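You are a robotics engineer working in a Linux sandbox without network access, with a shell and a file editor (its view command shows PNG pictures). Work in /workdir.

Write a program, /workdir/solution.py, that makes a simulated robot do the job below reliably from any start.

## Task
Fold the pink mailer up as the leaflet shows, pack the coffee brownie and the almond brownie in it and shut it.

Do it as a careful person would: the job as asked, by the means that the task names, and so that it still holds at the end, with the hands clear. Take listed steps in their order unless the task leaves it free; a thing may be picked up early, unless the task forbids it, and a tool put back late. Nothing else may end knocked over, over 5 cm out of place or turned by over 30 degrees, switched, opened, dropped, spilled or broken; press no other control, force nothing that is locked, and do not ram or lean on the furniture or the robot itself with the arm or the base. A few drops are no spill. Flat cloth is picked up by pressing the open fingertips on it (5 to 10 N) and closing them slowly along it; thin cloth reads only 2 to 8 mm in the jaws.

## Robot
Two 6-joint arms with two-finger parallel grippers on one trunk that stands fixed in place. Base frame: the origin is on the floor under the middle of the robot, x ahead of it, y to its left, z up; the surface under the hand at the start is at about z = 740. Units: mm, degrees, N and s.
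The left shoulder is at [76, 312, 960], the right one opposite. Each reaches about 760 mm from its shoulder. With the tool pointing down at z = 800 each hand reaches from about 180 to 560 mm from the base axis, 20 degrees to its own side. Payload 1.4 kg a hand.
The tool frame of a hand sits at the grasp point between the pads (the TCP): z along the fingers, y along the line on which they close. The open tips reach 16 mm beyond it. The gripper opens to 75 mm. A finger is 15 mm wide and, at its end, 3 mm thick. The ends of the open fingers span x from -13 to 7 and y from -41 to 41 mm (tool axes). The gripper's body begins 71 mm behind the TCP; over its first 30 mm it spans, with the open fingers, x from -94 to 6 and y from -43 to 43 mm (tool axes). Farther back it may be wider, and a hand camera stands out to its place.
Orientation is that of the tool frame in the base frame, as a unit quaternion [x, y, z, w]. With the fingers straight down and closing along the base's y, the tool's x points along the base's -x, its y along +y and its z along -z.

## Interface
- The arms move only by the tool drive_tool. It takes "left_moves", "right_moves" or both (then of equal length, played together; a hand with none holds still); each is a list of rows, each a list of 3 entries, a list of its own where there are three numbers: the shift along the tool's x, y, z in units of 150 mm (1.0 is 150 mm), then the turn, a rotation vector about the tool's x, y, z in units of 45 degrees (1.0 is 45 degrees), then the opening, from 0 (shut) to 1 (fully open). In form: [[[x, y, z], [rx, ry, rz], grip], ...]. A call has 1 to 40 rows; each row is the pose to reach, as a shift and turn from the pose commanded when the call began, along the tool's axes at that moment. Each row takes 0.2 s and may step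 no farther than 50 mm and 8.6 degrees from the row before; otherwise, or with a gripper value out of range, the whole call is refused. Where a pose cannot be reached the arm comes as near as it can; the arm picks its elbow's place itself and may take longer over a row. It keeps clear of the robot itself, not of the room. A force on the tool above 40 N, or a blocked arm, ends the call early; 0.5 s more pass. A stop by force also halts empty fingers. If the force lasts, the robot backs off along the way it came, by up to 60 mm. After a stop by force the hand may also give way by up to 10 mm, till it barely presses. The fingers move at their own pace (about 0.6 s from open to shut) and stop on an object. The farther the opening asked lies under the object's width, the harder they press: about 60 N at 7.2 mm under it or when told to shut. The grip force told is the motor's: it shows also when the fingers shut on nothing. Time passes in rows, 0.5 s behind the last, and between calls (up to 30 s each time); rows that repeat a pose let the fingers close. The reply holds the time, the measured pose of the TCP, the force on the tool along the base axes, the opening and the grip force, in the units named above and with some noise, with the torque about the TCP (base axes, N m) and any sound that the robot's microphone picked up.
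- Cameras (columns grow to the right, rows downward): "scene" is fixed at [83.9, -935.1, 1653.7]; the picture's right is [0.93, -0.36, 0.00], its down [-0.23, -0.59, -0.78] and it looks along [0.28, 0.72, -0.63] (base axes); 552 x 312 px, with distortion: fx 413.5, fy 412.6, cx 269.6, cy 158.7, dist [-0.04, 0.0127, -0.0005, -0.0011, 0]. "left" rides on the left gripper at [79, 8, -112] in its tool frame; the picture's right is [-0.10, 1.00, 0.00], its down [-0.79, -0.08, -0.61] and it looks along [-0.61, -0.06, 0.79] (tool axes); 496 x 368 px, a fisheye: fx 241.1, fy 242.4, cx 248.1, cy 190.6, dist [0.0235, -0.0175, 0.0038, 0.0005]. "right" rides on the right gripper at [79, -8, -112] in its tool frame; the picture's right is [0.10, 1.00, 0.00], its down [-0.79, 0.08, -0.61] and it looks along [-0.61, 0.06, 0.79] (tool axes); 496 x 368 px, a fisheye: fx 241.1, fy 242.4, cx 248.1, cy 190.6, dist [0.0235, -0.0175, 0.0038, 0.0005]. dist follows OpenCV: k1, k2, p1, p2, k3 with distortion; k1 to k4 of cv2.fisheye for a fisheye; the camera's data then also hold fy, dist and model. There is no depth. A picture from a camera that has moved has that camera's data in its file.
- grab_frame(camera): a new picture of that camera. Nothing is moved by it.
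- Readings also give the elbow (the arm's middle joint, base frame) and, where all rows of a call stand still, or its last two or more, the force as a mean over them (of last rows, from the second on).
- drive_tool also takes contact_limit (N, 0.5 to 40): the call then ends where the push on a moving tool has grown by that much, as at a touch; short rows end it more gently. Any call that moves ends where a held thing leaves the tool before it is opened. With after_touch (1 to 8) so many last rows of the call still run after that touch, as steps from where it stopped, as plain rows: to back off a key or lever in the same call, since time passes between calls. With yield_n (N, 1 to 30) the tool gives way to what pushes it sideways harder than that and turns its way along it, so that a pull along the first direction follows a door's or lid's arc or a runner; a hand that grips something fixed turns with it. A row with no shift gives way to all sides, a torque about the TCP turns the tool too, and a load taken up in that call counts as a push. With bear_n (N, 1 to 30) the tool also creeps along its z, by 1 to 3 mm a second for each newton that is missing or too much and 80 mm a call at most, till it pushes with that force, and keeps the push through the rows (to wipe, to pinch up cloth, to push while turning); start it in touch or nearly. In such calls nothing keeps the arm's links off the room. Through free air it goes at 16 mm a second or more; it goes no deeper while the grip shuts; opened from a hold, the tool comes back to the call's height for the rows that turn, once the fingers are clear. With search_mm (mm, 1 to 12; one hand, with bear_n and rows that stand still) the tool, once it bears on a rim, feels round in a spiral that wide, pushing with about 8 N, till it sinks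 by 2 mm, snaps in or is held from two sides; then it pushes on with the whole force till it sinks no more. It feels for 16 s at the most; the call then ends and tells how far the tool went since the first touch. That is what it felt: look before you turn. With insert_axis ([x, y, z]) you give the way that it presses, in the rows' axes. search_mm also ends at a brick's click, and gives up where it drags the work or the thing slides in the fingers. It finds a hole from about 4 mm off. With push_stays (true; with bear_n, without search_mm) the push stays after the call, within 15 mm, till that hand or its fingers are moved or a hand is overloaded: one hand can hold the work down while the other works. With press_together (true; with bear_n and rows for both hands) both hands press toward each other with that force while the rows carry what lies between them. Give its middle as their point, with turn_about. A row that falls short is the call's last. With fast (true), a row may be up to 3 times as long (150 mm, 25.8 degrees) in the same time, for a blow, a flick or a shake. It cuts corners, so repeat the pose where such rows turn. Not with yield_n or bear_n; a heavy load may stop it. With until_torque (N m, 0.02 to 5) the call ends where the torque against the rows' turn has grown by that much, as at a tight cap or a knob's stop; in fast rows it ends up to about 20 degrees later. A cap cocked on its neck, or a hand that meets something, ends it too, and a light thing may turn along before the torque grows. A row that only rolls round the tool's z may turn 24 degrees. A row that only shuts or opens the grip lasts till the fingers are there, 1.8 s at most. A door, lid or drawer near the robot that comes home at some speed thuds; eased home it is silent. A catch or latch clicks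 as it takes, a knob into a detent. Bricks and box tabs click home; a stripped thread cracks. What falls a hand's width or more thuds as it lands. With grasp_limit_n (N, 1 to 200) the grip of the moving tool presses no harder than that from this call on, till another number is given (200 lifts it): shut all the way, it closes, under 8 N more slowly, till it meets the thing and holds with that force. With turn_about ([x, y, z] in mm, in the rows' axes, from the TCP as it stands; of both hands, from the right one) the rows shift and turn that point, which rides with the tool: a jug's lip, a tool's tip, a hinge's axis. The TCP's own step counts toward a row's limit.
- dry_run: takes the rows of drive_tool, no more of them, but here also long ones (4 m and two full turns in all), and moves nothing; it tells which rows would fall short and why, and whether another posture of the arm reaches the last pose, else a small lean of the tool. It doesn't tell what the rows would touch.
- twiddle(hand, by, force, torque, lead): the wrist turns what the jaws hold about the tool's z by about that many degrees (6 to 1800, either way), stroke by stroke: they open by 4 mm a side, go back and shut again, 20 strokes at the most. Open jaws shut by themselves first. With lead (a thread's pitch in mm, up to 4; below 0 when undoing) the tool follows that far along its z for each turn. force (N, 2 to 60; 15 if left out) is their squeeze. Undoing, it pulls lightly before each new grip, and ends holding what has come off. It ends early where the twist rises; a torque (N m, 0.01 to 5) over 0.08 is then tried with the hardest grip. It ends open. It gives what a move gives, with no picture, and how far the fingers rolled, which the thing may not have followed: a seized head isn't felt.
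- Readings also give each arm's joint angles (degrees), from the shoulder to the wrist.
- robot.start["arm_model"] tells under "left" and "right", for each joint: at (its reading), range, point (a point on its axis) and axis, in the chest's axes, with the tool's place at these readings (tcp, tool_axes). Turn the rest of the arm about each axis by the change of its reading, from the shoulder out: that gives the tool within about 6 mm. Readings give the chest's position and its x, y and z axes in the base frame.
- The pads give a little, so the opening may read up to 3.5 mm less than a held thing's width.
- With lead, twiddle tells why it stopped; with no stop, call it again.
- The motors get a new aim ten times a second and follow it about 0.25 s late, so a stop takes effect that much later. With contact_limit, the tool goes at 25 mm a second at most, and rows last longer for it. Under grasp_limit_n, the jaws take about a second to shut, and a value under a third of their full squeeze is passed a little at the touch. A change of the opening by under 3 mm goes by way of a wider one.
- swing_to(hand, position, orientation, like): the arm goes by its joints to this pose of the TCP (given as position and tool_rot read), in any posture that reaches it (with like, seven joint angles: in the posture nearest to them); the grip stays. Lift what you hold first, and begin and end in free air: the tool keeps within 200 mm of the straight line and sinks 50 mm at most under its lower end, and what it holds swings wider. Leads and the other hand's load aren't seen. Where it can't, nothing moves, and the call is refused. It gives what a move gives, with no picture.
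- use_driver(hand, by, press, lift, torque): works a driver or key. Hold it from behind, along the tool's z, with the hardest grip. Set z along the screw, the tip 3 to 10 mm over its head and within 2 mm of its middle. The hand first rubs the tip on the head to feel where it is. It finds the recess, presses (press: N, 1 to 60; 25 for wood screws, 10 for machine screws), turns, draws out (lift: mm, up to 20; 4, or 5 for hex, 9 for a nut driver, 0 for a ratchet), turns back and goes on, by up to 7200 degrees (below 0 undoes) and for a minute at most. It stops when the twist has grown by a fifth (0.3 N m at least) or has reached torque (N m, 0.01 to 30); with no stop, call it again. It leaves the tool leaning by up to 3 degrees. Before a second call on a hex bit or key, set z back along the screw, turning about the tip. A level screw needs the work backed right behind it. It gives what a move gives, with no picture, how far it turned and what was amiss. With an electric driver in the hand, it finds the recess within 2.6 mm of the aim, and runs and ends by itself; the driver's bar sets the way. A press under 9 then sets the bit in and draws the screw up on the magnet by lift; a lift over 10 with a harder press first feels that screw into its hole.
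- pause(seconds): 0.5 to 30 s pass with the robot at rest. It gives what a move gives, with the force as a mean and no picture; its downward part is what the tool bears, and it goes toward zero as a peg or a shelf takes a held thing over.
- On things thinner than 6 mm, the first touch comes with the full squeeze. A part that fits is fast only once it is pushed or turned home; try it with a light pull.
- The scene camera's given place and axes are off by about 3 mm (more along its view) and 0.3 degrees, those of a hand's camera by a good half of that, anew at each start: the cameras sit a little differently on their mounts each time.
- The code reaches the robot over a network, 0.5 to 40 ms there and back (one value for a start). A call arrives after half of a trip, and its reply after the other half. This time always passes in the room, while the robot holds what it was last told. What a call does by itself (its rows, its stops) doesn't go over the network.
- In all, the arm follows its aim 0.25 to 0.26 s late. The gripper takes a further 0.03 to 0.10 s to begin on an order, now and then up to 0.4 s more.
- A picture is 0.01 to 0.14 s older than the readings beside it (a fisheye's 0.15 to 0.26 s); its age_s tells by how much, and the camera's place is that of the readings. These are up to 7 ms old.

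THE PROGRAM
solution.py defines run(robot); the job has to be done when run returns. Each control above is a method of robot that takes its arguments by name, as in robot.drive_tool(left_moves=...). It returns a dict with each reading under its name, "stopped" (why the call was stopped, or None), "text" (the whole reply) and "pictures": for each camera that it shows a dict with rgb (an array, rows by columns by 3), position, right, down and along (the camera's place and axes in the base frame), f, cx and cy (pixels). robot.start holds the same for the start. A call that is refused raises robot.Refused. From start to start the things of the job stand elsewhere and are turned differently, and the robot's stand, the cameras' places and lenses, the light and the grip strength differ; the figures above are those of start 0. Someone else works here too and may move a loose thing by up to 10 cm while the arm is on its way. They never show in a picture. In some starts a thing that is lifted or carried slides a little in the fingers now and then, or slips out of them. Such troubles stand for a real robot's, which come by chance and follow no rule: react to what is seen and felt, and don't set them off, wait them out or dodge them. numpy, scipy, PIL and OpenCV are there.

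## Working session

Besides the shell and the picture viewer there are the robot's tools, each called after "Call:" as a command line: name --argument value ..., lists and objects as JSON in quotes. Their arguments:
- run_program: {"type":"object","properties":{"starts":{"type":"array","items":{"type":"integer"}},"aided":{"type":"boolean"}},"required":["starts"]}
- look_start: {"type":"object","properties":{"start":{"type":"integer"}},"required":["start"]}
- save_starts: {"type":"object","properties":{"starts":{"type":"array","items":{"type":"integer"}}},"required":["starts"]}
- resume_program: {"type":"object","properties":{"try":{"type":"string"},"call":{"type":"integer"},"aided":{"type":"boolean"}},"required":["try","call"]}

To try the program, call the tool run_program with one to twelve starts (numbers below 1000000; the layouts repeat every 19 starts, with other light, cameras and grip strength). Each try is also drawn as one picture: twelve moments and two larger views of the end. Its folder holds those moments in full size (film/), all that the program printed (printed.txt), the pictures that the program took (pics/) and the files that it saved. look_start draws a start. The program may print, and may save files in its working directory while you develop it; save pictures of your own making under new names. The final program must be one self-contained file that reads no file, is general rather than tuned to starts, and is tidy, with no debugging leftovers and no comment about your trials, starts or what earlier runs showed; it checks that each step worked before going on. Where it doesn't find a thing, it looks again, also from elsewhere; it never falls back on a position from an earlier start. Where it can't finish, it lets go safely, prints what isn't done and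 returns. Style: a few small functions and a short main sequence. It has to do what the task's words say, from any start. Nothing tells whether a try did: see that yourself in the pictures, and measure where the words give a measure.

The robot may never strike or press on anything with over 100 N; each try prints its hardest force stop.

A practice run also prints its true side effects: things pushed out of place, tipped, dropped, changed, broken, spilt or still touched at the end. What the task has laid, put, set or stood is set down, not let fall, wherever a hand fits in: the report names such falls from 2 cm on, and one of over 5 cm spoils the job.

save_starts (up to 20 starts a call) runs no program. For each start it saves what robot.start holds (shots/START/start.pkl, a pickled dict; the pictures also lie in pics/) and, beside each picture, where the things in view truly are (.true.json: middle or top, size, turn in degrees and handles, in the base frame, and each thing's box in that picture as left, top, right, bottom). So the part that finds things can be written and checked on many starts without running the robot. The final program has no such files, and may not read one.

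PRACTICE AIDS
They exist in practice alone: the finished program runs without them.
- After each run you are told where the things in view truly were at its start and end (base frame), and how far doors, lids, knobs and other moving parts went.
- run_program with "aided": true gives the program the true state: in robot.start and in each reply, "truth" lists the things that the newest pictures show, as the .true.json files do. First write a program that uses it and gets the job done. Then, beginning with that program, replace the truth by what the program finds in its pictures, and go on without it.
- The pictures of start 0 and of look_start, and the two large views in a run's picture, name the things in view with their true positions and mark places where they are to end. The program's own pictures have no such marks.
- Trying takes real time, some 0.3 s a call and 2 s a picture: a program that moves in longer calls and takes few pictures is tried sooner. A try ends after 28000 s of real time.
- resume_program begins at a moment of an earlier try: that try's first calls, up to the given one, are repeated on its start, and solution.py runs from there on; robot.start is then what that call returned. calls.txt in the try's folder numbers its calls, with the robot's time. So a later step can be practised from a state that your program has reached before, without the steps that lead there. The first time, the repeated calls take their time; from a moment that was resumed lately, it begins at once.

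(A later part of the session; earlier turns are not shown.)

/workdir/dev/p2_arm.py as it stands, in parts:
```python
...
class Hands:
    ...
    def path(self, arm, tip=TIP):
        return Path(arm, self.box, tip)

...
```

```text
truly, parts that move: pink mailer left inner wall turns from 90 (shut) to 0 (open) degrees: 0 at the start, 0 to 58.1 on the way, 23.9 at the end; pink mailer left wall top turns from 90 (shut) to 0 (open) degrees: 0 at the start, -2.4 to 2.2 on the way, 0.1 at the end; pink mailer left front ear turns from 90 (shut) to 0 (open) degrees: -0 at the start, -12.9 to 169.9 on the way, 80.9 at the end; pink mailer left outer wall turns from 90 (shut) to 0 (open) degrees: 0 at the start, -1.1 to 2 on the way, 0.2 at the end; pink mailer right inner wall turns from 90 (shut) to 0 (open) degrees: 0 at the start, 0 to 153.9 on the way, 75.1 at the end; pink mailer left back ear turns from 90 (shut) to 0 (open) degrees: 0 at the start, -1.3 to 155.1 on the way, 79.2 at the end; pink mailer front wall turns from 90 (shut) to 0 (open) degrees: 0 at the start, -0.2 to 141.2 on the way, 75.6 at the end; pink mailer back wall turns from 90 (shut) to 0 (open) degrees: -0 at the start, -0 to 136.3 on the way, 89.8 at the end
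Not done, from raise_sides on: the right side wall did not click home

start 93: the program ran to its end; ended at 1126 s after 498 calls; force stops 0; side effects: none; picture: runs/058_start93/film.png
truly, at the start (base frame, mm): pink mailer middle [384.0, -31.0, 741.0], turned -90.0 degrees; coffee brownie middle [540.0, 257.0, 750.0], turned 69.0 degrees; pink mailer inside top [388.0, -31.0, 743.0], turned -90.0 degrees; almond brownie middle [364.0, -406.0, 750.0], turned -140.0 degrees; pink mailer left front ear middle [291.0, 90.0, 741.0], turned to -0.0 degrees (shut 90.0, open 0.0); pink mailer left outer wall middle [383.0, 99.0, 741.0], turned to 0.0 degrees (shut 90.0, open 0.0); pink mailer left wall top middle [383.0, 133.0, 741.0], turned to 0.0 degrees (shut 90.0, open 0.0); pink mailer left inner wall middle [382.0, 168.0, 741.0], turned to 0.0 degrees (shut 90.0, open 0.0); pink mailer front wall middle [291.0, -32.0, 741.0], turned to 0.0 degrees (shut 90.0, open 0.0); pink mailer left back ear middle [475.0, 92.0, 741.0], turned to 0.0 degrees (shut 90.0, open 0.0); pink mailer right front ear middle [293.0, -154.0, 741.0], turned to -0.0 degrees (shut 90.0, open 0.0); pink mailer right outer wall middle [385.0, -161.0, 741.0], turned to 0.0 degrees (shut 90.0, open 0.0); pink mailer back wall middle [477.0, -31.0, 741.0], turned to -0.0 degrees (shut 90.0, open 0.0); pink mailer right wall top middle [385.0, -196.0, 741.0], turned to 0.0 degrees (shut 90.0, open 0.0); pink mailer right inner wall middle [385.0, -231.0, 741.0], turned to 0.0 degrees (shut 90.0, open 0.0); pink mailer left lid wing middle [568.0, 80.0, 741.0], turned to 0.0 degrees (shut 90.0, open 0.0)
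truly, at the end (base frame, mm): pink mailer left wall top middle [452.0, 68.0, 805.0], turned to 89.8 degrees (shut 90.0, open 0.0); pink mailer right wall top middle [442.0, -122.0, 805.0], turned to 84.8 degrees (shut 90.0, open 0.0); pink mailer left front ear middle [415.0, 70.0, 774.0], turned to 89.5 degrees (shut 90.0, open 0.0); pink mailer left lid wing middle [455.0, 60.0, 779.0], turned to 89.0 degrees (shut 90.0, open 0.0); pink mailer left outer wall middle [452.0, 71.0, 773.0], turned to 89.5 degrees (shut 90.0, open 0.0); pink mailer right front ear middle [405.0, -120.0, 774.0], turned to 89.5 degrees (shut 90.0, open 0.0); pink mailer right lid wing middle [445.0, -115.0, 779.0], turned to 88.9 degrees (shut 90.0, open 0.0); pink mailer left inner wall middle [452.0, 64.0, 774.0], turned to 89.6 degrees (shut 90.0, open 0.0); pink mailer right outer wall middle [442.0, -126.0, 773.0], turned to 89.6 degrees (shut 90.0, open 0.0); pink mailer right inner wall middle [442.0, -118.0, 774.0], turned to 94.6 degrees (shut 90.0, open 0.0); pink mailer lid middle [450.0, -27.0, 802.0], turned to 93.6 degrees (shut 90.0, open 0.0); pink mailer front wall middle [382.0, -24.0, 773.0], turned to 84.6 degrees (shut 90.0, open 0.0); pink mailer tuck flap middle [391.0, -24.0, 772.0], turned to 87.9 degrees (shut 90.0, open 0.0); pink mailer back wall middle [509.0, -30.0, 773.0], turned to 88.5 degrees (shut 90.0, open 0.0); leaflet middle [791.0, 17.0, 873.0], turned -84.0 degrees
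truly, parts that move: pink mailer left front ear turns from 90 (shut) to 0 (open) degrees: -0 at the start, -11.5 to 168.6 on the way, 89.5 at the end; pink mailer left outer wall turns from 90 (shut) to 0 (open) degrees: 0 at the start, -0.5 to 90.6 on the way, 89.5 at the end; pink mailer left wall top turns from 90 (shut) to 0 (open) degrees: 0 at the start, -1.2 to 90.2 on the way, 89.8 at the end; pink mailer left inner wall turns from 90 (shut) to 0 (open) degrees: 0 at the start, 0 to 110.5 on the way, 89.6 at the end; pink mailer front wall turns from 90 (shut) to 0 (open) degrees: 0 at the start, 0 to 140.6 on the way, 84.6 at the end; pink mailer left back ear turns from 90 (shut) to 0 (open) degrees: 0 at the start, -1.4 to 158.4 on the way, 89.5 at the end; pink mailer right front ear turns from 90 (shut) to 0 (open) degrees: -0 at the start, -11.5 to 171.8 on the way, 89.5 at the end; pink mailer right outer wall turns from 90 (shut) to 0 (open) degrees: 0 at the start, -0.5 to 90.5 on the way, 89.6 at the end

start 94: the program ran to its end; ended at 1168 s after 519 calls; force stops 0; side effects: none; picture: runs/058_start94/film.png
truly, at the start (base frame, mm): pink mailer middle [282.0, -2.0, 741.0], turned -55.0 degrees; coffee brownie middle [220.0, 457.0, 750.0], turned 1.0 degrees; pink mailer inside top [286.0, 0.0, 743.0], turned -55.0 degrees; almond brownie middle [239.0, -272.0, 750.0], turned -27.0 degrees; pink mailer right outer wall middle [357.0, -109.0, 741.0], turned to 0.0 degrees (shut 90.0, open 0.0); pink mailer right front ear middle [277.0, -155.0, 741.0], turned to -0.0 degrees (shut 90.0, open 0.0); pink mailer right wall top middle [377.0, -138.0, 741.0], turned to 0.0 degrees (shut 90.0, open 0.0); pink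 mailer right inner wall middle [396.0, -166.0, 741.0], turned to 0.0 degrees (shut 90.0, open 0.0); pink mailer front wall middle [206.0, -55.0, 741.0], turned to 0.0 degrees (shut 90.0, open 0.0); pink mailer left back ear middle [288.0, 150.0, 741.0], turned to 0.0 degrees (shut 90.0, open 0.0); pink mailer right back ear middle [428.0, -50.0, 741.0], turned to 0.0 degrees (shut 90.0, open 0.0); pink mailer left lid wing middle [371.0, 194.0, 741.0], turned to 0.0 degrees (shut 90.0, open 0.0); pink mailer back wall middle [359.0, 51.0, 741.0], turned to -0.0 degrees (shut 90.0, open 0.0); pink mailer left outer wall middle [208.0, 104.0, 741.0], turned to 0.0 degrees (shut 90.0, open 0.0); pink mailer left wall top middle [188.0, 133.0, 741.0], turned to 0.0 degrees (shut 90.0, open 0.0); pink mailer left inner wall middle [169.0, 161.0, 741.0], turned to 0.0 degrees (shut 90.0, open 0.0)
truly, at the end (base frame, mm): pink mailer left wall top middle [452.0, 84.0, 805.0], turned to 89.9 degrees (shut 90.0, open 0.0); pink mailer right wall top middle [452.0, -107.0, 805.0], turned to 83.1 degrees (shut 90.0, open 0.0); pink mailer left front ear middle [415.0, 83.0, 774.0], turned to 89.5 degrees (shut 90.0, open 0.0); pink mailer left lid wing middle [457.0, 76.0, 779.0], turned to 89.0 degrees (shut 90.0, open 0.0); pink mailer right front ear middle [415.0, -107.0, 774.0], turned to 89.5 degrees (shut 90.0, open 0.0); pink mailer left outer wall middle [452.0, 87.0, 773.0], turned to 89.5 degrees (shut 90.0, open 0.0); pink mailer right lid wing middle [457.0, -99.0, 779.0], turned to 89.0 degrees (shut 90.0, open 0.0); pink mailer right outer wall middle [452.0, -110.0, 773.0], turned to 89.6 degrees (shut 90.0, open 0.0); pink mailer left inner wall middle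 [452.0, 80.0, 774.0], turned to 89.5 degrees (shut 90.0, open 0.0); pink mailer right inner wall middle [452.0, -103.0, 774.0], turned to 96.2 degrees (shut 90.0, open 0.0); pink mailer lid middle [457.0, -12.0, 802.0], turned to 95.3 degrees (shut 90.0, open 0.0); pink mailer tuck flap middle [398.0, -12.0, 772.0], turned to 88.9 degrees (shut 90.0, open 0.0); pink mailer front wall middle [387.0, -12.0, 773.0], turned to 84.6 degrees (shut 90.0, open 0.0); pink mailer back wall middle [515.0, -12.0, 773.0], turned to 86.9 degrees (shut 90.0, open 0.0); leaflet middle [701.0, -29.0, 873.0], turned -88.0 degrees
truly, parts that move: pink mailer right outer wall turns from 90 (shut) to 0 (open) degrees: 0 at the start, -0.1 to 90.4 on the way, 89.6 at the end; pink mailer right front ear turns from 90 (shut) to 0 (open) degrees: -0 at the start, -14.4 to 172 on the way, 89.5 at the end; pink mailer right wall top turns from 90 (shut) to 0 (open) degrees: 0 at the start, -1.5 to 84.5 on the way, 83.1 at the end; pink mailer right inner wall turns from 90 (shut) to 0 (open) degrees: 0 at the start, -0.1 to 120.4 on the way, 96.2 at the end; pink mailer front wall turns from 90 (shut) to 0 (open) degrees: 0 at the start, 0 to 141.9 on the way, 84.6 at the end; pink mailer left back ear turns from 90 (shut) to 0 (open) degrees: 0 at the start, -1.3 to 171.3 on the way, 89.5 at the end; pink mailer right back ear turns from 90 (shut) to 0 (open) degrees: 0 at the start, -3.3 to 172 on the way, 89.5 at the end; pink mailer left lid wing turns from 90 (shut) to 0 (open) degrees: 0 at the start, 0 to 91.8 on the way, 89 at the end

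start 95: the program ran to its end; ended at 1155 s after 518 calls; force stops 1, the hardest at 40 N; side effects: none; picture: runs/058_start95/film.png
truly, at the start (base frame, mm): pink mailer middle [400.0, 2.0, 741.0], turned -54.0 degrees; coffee brownie middle [579.0, 377.0, 750.0], turned 87.0 degrees; pink mailer inside top [404.0, 4.0, 743.0], turned -54.0 degrees; almond brownie middle [368.0, -315.0, 750.0], turned -88.0 degrees; pink mailer front wall middle [325.0, -53.0, 741.0], turned to 0.0 degrees (shut 90.0, open 0.0); pink mailer right front ear middle [398.0, -151.0, 741.0], turned to -0.0 degrees (shut 90.0, open 0.0); pink mailer right outer wall middle [476.0, -104.0, 741.0], turned to 0.0 degrees (shut 90.0, open 0.0); pink mailer left front ear middle [254.0, 47.0, 741.0], turned to -0.0 degrees (shut 90.0, open 0.0); pink mailer right wall top middle [497.0, -132.0, 741.0], turned to 0.0 degrees (shut 90.0, open 0.0); pink mailer right inner wall middle [517.0, -160.0, 741.0], turned to 0.0 degrees (shut 90.0, open 0.0); pink mailer left outer wall middle [324.0, 107.0, 741.0], turned to 0.0 degrees (shut 90.0, open 0.0); pink mailer back wall middle [476.0, 56.0, 741.0], turned to -0.0 degrees (shut 90.0, open 0.0); pink mailer left wall top middle [304.0, 135.0, 741.0], turned to 0.0 degrees (shut 90.0, open 0.0); pink mailer right back ear middle [546.0, -44.0, 741.0], turned to 0.0 degrees (shut 90.0, open 0.0); pink mailer left inner wall middle [284.0, 163.0, 741.0], turned to 0.0 degrees (shut 90.0, open 0.0); pink mailer left back ear middle [403.0, 155.0, 741.0], turned to 0.0 degrees (shut 90.0, open 0.0)
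truly, at the end (base frame, mm): pink mailer left wall top middle [440.0, 114.0, 805.0], turned to 86.3 degrees (shut 90.0, open 0.0); pink mailer right wall top middle [429.0, -76.0, 805.0], turned to 80.8 degrees (shut 90.0, open 0.0); pink mailer left front ear middle [403.0, 116.0, 774.0], turned to 89.5 degrees (shut 90.0, open 0.0); pink mailer left lid wing middle [445.0, 106.0, 779.0], turned to 89.0 degrees (shut 90.0, open 0.0); pink mailer right lid wing middle [435.0, -69.0, 779.0], turned to 88.6 degrees (shut 90.0, open 0.0); pink mailer left outer wall middle [440.0, 117.0, 773.0], turned to 89.5 degrees (shut 90.0, open 0.0); pink mailer right front ear middle [392.0, -74.0, 774.0], turned to 89.5 degrees (shut 90.0, open 0.0); pink mailer right outer wall middle [429.0, -79.0, 773.0], turned to 89.6 degrees (shut 90.0, open 0.0); pink mailer left inner wall middle [440.0, 110.0, 774.0], turned to 93.0 degrees (shut 90.0, open 0.0); pink mailer right inner wall middle [429.0, -72.0, 775.0], turned to 98.9 degrees (shut 90.0, open 0.0); pink mailer lid middle [440.0, 19.0, 802.0], turned to 95.8 degrees (shut 90.0, open 0.0); pink mailer tuck flap middle [382.0, 22.0, 772.0], turned to 90.3 degrees (shut 90.0, open 0.0); pink mailer front wall middle [370.0, 23.0, 773.0], turned to 84.3 degrees (shut 90.0, open 0.0); pink mailer back wall middle [498.0, 15.0, 773.0], turned to 86.4 degrees (shut 90.0, open 0.0); leaflet middle [793.0, 53.0, 873.0], turned -90.0 degrees
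truly, parts that move: pink mailer front wall turns from 90 (shut) to 0 (open) degrees: 0 at the start, 0 to 141.2 on the way, 84.3 at the end; pink mailer right front ear turns from 90 (shut) to 0 (open) degrees: -0 at the start, -12.9 to 169.2 on the way, 89.5 at the end; pink mailer right outer wall turns from 90 (shut) to 0 (open) degrees: 0 at the start, -0.1 to 90.5 on the way, 89.6 at the end; pink mailer left front ear turns from 90 (shut) to 0 (open) degrees: -0 at the start, -12.9 to 171.8 on the way, 89.5 at the end; pink mailer right wall top turns from 90 (shut) to 0 (open) degrees: 0 at the start, -1.5 to 81.5 on the way, 80.8 at the end; pink mailer right inner wall turns from 90 (shut) to 0 (open) degrees: 0 at the start, 0 to 136.6 on the way, 98.9 at the end; pink mailer left outer wall turns from 90 (shut) to 0 (open) degrees: 0 at the start, -0.1 to 90.9 on the way, 89.5 at the end; pink mailer back wall turns from 90 (shut) to 0 (open) degrees: -0 at the start, -0 to 136 on the way, 86.4 at the end

start 96: the program ran to its end; ended at 1085 s after 495 calls; force stops 0; side effects: none; picture: runs/058_start96/film.png
truly, at the start (base frame, mm): pink mailer middle [492.0, 25.0, 741.0], turned 150.0 degrees; coffee brownie middle [476.0, 356.0, 750.0], turned -124.0 degrees; pink mailer inside top [490.0, 22.0, 743.0], turned 150.0 degrees; almond brownie middle [454.0, -319.0, 750.0], turned -42.0 degrees; pink mailer right inner wall middle [319.0, 125.0, 741.0], turned to 0.0 degrees (shut 90.0, open 0.0); pink mailer right lid wing middle [304.0, -80.0, 741.0], turned to 0.0 degrees (shut 90.0, open 0.0); pink mailer right wall top middle [349.0, 108.0, 741.0], turned to 0.0 degrees (shut 90.0, open 0.0); pink mailer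 right outer wall middle [379.0, 90.0, 741.0], turned to 0.0 degrees (shut 90.0, open 0.0); pink mailer lid middle [400.0, -134.0, 741.0], turned to -0.0 degrees (shut 90.0, open 0.0); pink mailer tuck flap middle [356.0, -211.0, 741.0], turned to -0.0 degrees (shut 90.0, open 0.0); pink mailer right back ear middle [340.0, 7.0, 741.0], turned to 0.0 degrees (shut 90.0, open 0.0); pink mailer right front ear middle [432.0, 166.0, 741.0], turned to -0.0 degrees (shut 90.0, open 0.0); pink mailer back wall middle [445.0, -55.0, 741.0], turned to -0.0 degrees (shut 90.0, open 0.0); pink mailer left lid wing middle [495.0, -190.0, 741.0], turned to 0.0 degrees (shut 90.0, open 0.0); pink mailer front wall middle [538.0, 106.0, 741.0], turned to 0.0 degrees (shut 90.0, open 0.0); pink mailer left back ear middle [552.0, -115.0, 741.0], turned to 0.0 degrees (shut 90.0, open 0.0)
truly, at the end (base frame, mm): pink mailer left wall top middle [436.0, 75.0, 805.0], turned to 89.6 degrees (shut 90.0, open 0.0); pink mailer right wall top middle [432.0, -116.0, 805.0], turned to 81.6 degrees (shut 90.0, open 0.0); pink mailer left lid wing middle [438.0, 67.0, 779.0], turned to 89.0 degrees (shut 90.0, open 0.0); pink mailer left front ear middle [399.0, 75.0, 774.0], turned to 89.5 degrees (shut 90.0, open 0.0); pink mailer left outer wall middle [436.0, 78.0, 773.0], turned to 89.5 degrees (shut 90.0, open 0.0); pink mailer right lid wing middle [434.0, -108.0, 779.0], turned to 88.8 degrees (shut 90.0, open 0.0); pink mailer left inner wall middle [436.0, 71.0, 774.0], turned to 89.7 degrees (shut 90.0, open 0.0); pink mailer right outer wall middle [432.0, -119.0, 773.0], turned to 89.6 degrees (shut 90.0, open 0.0); pink mailer right inner wall middle [432.0, -112.0, 774.0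], turned to 97.9 degrees (shut 90.0, open 0.0); pink mailer lid middle [436.0, -21.0, 802.0], turned to 93.1 degrees (shut 90.0, open 0.0); pink mailer tuck flap middle [378.0, -19.0, 772.0], turned to 89.7 degrees (shut 90.0, open 0.0); pink mailer front wall middle [369.0, -19.0, 773.0], turned to 84.5 degrees (shut 90.0, open 0.0); pink mailer back wall middle [496.0, -22.0, 773.0], turned to 89.1 degrees (shut 90.0, open 0.0)
truly, parts that move: pink mailer right inner wall turns from 90 (shut) to 0 (open) degrees: 0 at the start, 0 to 135.4 on the way, 97.9 at the end; pink mailer right lid wing turns from 90 (shut) to 0 (open) degrees: 0 at the start, -2.2 to 93.5 on the way, 88.8 at the end; pink mailer right wall top turns from 90 (shut) to 0 (open) degrees: 0 at the start, -1.4 to 82.3 on the way, 81.6 at the end; pink mailer right outer wall turns from 90 (shut) to 0 (open) degrees: 0 at the start, -0.1 to 90.5 on the way, 89.6 at the end; pink mailer lid turns from 90 (shut) to 0 (open) degrees: -0 at the start, -13 to 93.2 on the way, 93.1 at the end; pink mailer tuck flap turns from 90 (shut) to 0 (open) degrees: -0 at the start, -2.6 to 152.6 on the way, 89.7 at the end; pink mailer right back ear turns from 90 (shut) to 0 (open) degrees: 0 at the start, -1.8 to 172 on the way, 89.5 at the end; pink mailer right front ear turns from 90 (shut) to 0 (open) degrees: -0 at the start, -11.1 to 172 on the way, 89.5 at the end
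```

```bash
cd /workdir/runs; cmp ../solution.py 058_start87/solution.py && echo same; for s in 87 88 89 90 91 92 93 94 95 96; do echo "$s: $(cat 058_start$s/printed.txt 2>/dev/null | head -3)"; done; ls 058_start87/film; tail -60 058_start87/calls.txt | cut -c1-110 | grep -n grab; ls 058_start87/pics | tail -24 | grep png; grep -il "left the tool" 058_start*/calls.txt; grep -h -i "stop" 058_start{88,92,95}/calls.txt | cut -c1-200 | head -20
```

```text
same
87: 
88: 
89: 
90: 
91: 
92: Not done, from raise_sides on: the right side wall did not click home
93: 
94: 
95: 
96: 
00_0s.png
01_42s.png
02_85s.png
03_124s.png
04_176s.png
05_255s.png
06_322s.png
07_444s.png
08_622s.png
09_772s.png
10_902s.png
11_1057s.png
5:417 945.1 s grab_frame
7:419 946.2 s grab_frame
11:423 953.3 s grab_frame
14:426 957.8 s grab_frame
16:428 958.9 s grab_frame
49:461 1041.9 s grab_frame
51:463 1043.0 s grab_frame
58:470 1055.6 s grab_frame
60:472 1056.7 s grab_frame
446_right.png
452_left.png
456_left.png
468_left.png
470_right.png
475_right.png
478_left.png
480_right.png
514_left.png
516_right.png
523_left.png
525_right.png
```

View /workdir/runs/058_start92/film.png

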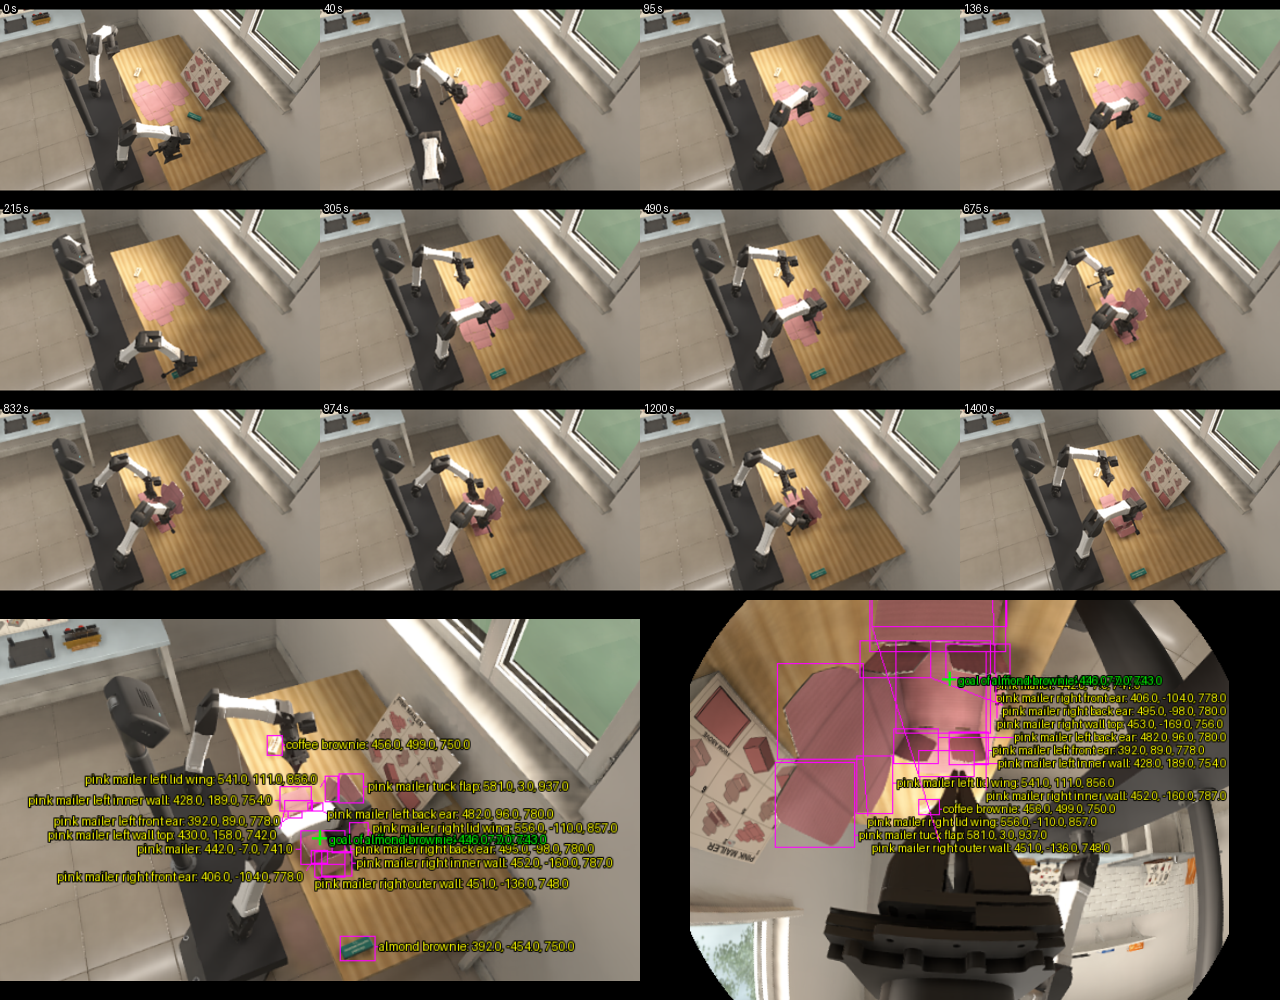

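View /workdir/runs/058_start88/film.png

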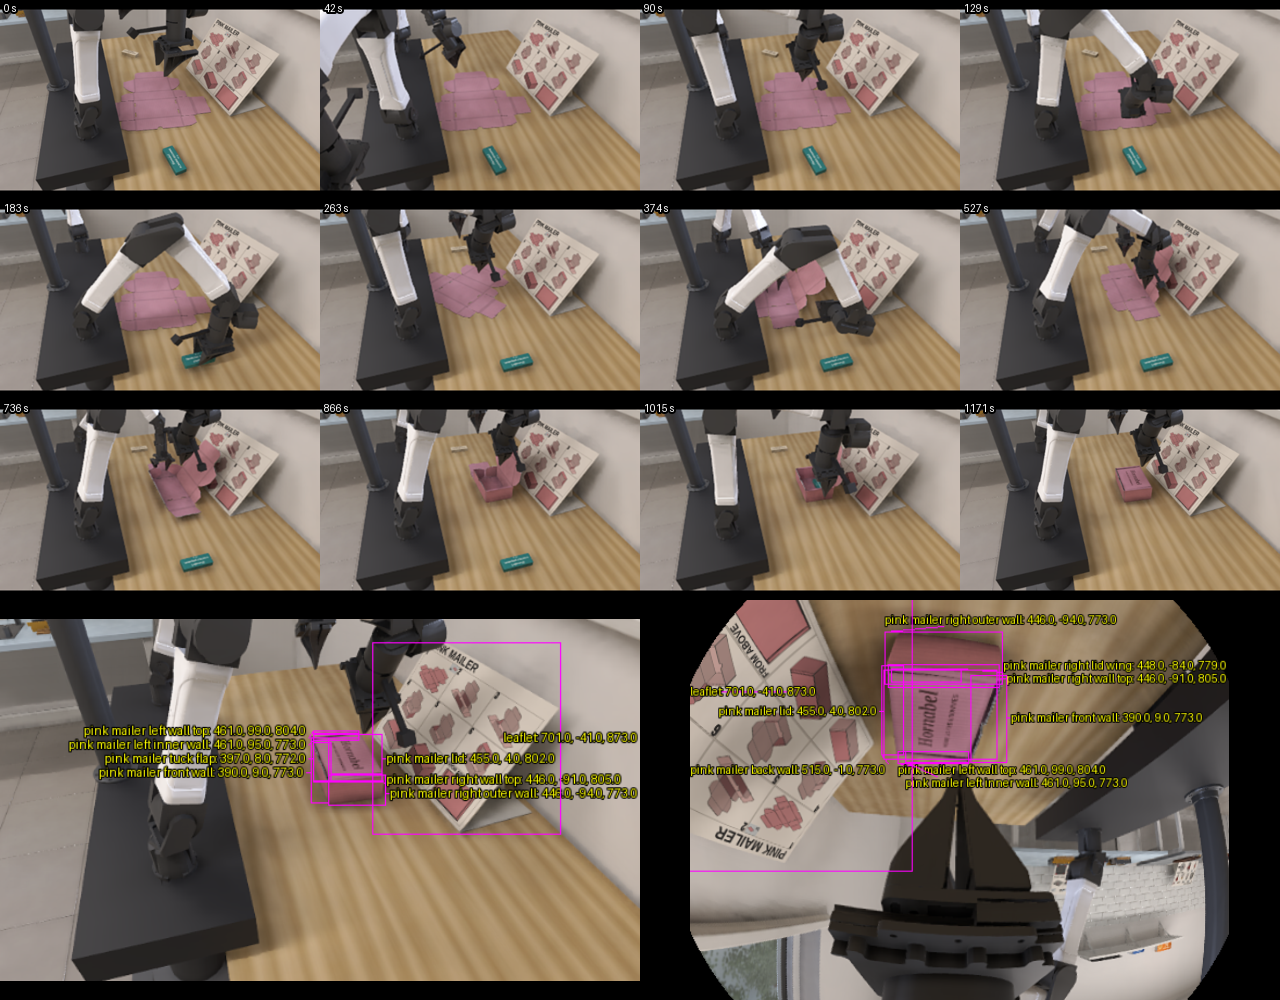

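```bash
cd /workdir/runs; python3 - <<'E'
import glob,cv2,numpy as np,os
tiles=[]
for s in (87,88,89,90,91,93,94,95,96):
    P=sorted(glob.glob(f'058_start{s}/pics/*.png'),key=lambda p:int(os.path.basename(p).split('_')[0]))
    n=[int(os.path.basename(p).split('_')[0]) for p in P]
    k=max(i for i in range(len(n)-1) if n[i+1]-n[i]>20)
    print(s,n[k-3:])
    pair=[cv2.resize(cv2.imread(p)[0:260,88:408],(320,260)) for p in (P[k],P[-1])]
    t=np.hstack(pair); cv2.putText(t,str(s),(5,22),0,0.8,(0,255,255),2); tiles.append(t)
cv2.imwrite('/workdir/v/final_check.png',np.vstack([np.hstack(tiles[i:i+3]) for i in (0,3,6)]))
E
head -3 058_start92/calls.txt; cut -d' ' -f4- 058_start*/calls.txt | sort | uniq -c | sort -rn | head
```

```text
87 [470, 475, 478, 480, 514, 516, 523, 525]
88 [547, 551, 554, 557, 595, 597, 605, 607]
89 [513, 517, 520, 522, 558, 560, 567, 569]
90 [529, 533, 536, 538, 577, 579, 588, 590]
91 [478, 482, 485, 487, 518, 520, 529, 531]
93 [500, 504, 507, 509, 539, 541, 549, 551]
94 [520, 524, 527, 529, 562, 565, 573, 575]
95 [517, 521, 524, 526, 559, 561, 570, 572]
96 [499, 503, 506, 508, 537, 539, 548, 550]
1 0.8 s swing_to
2 1.6 s swing_to
3 5.7 s drive_tool
   3556 drive_tool
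    798 pause
    780 grab_frame
     96 swing_to
```

View /workdir/v/final_check.png

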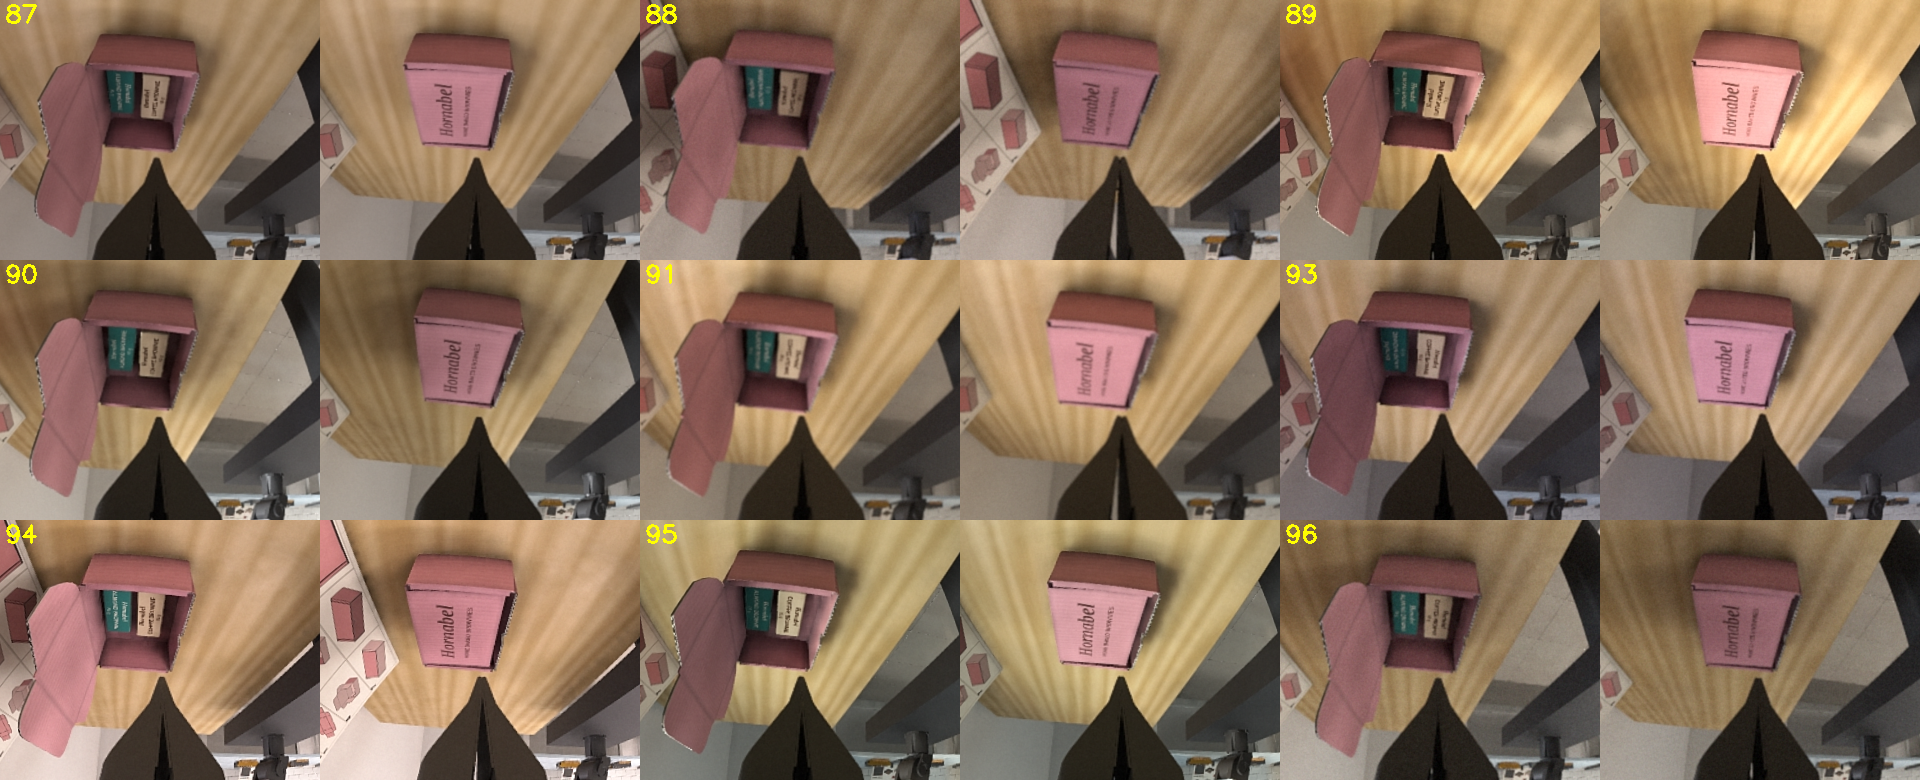

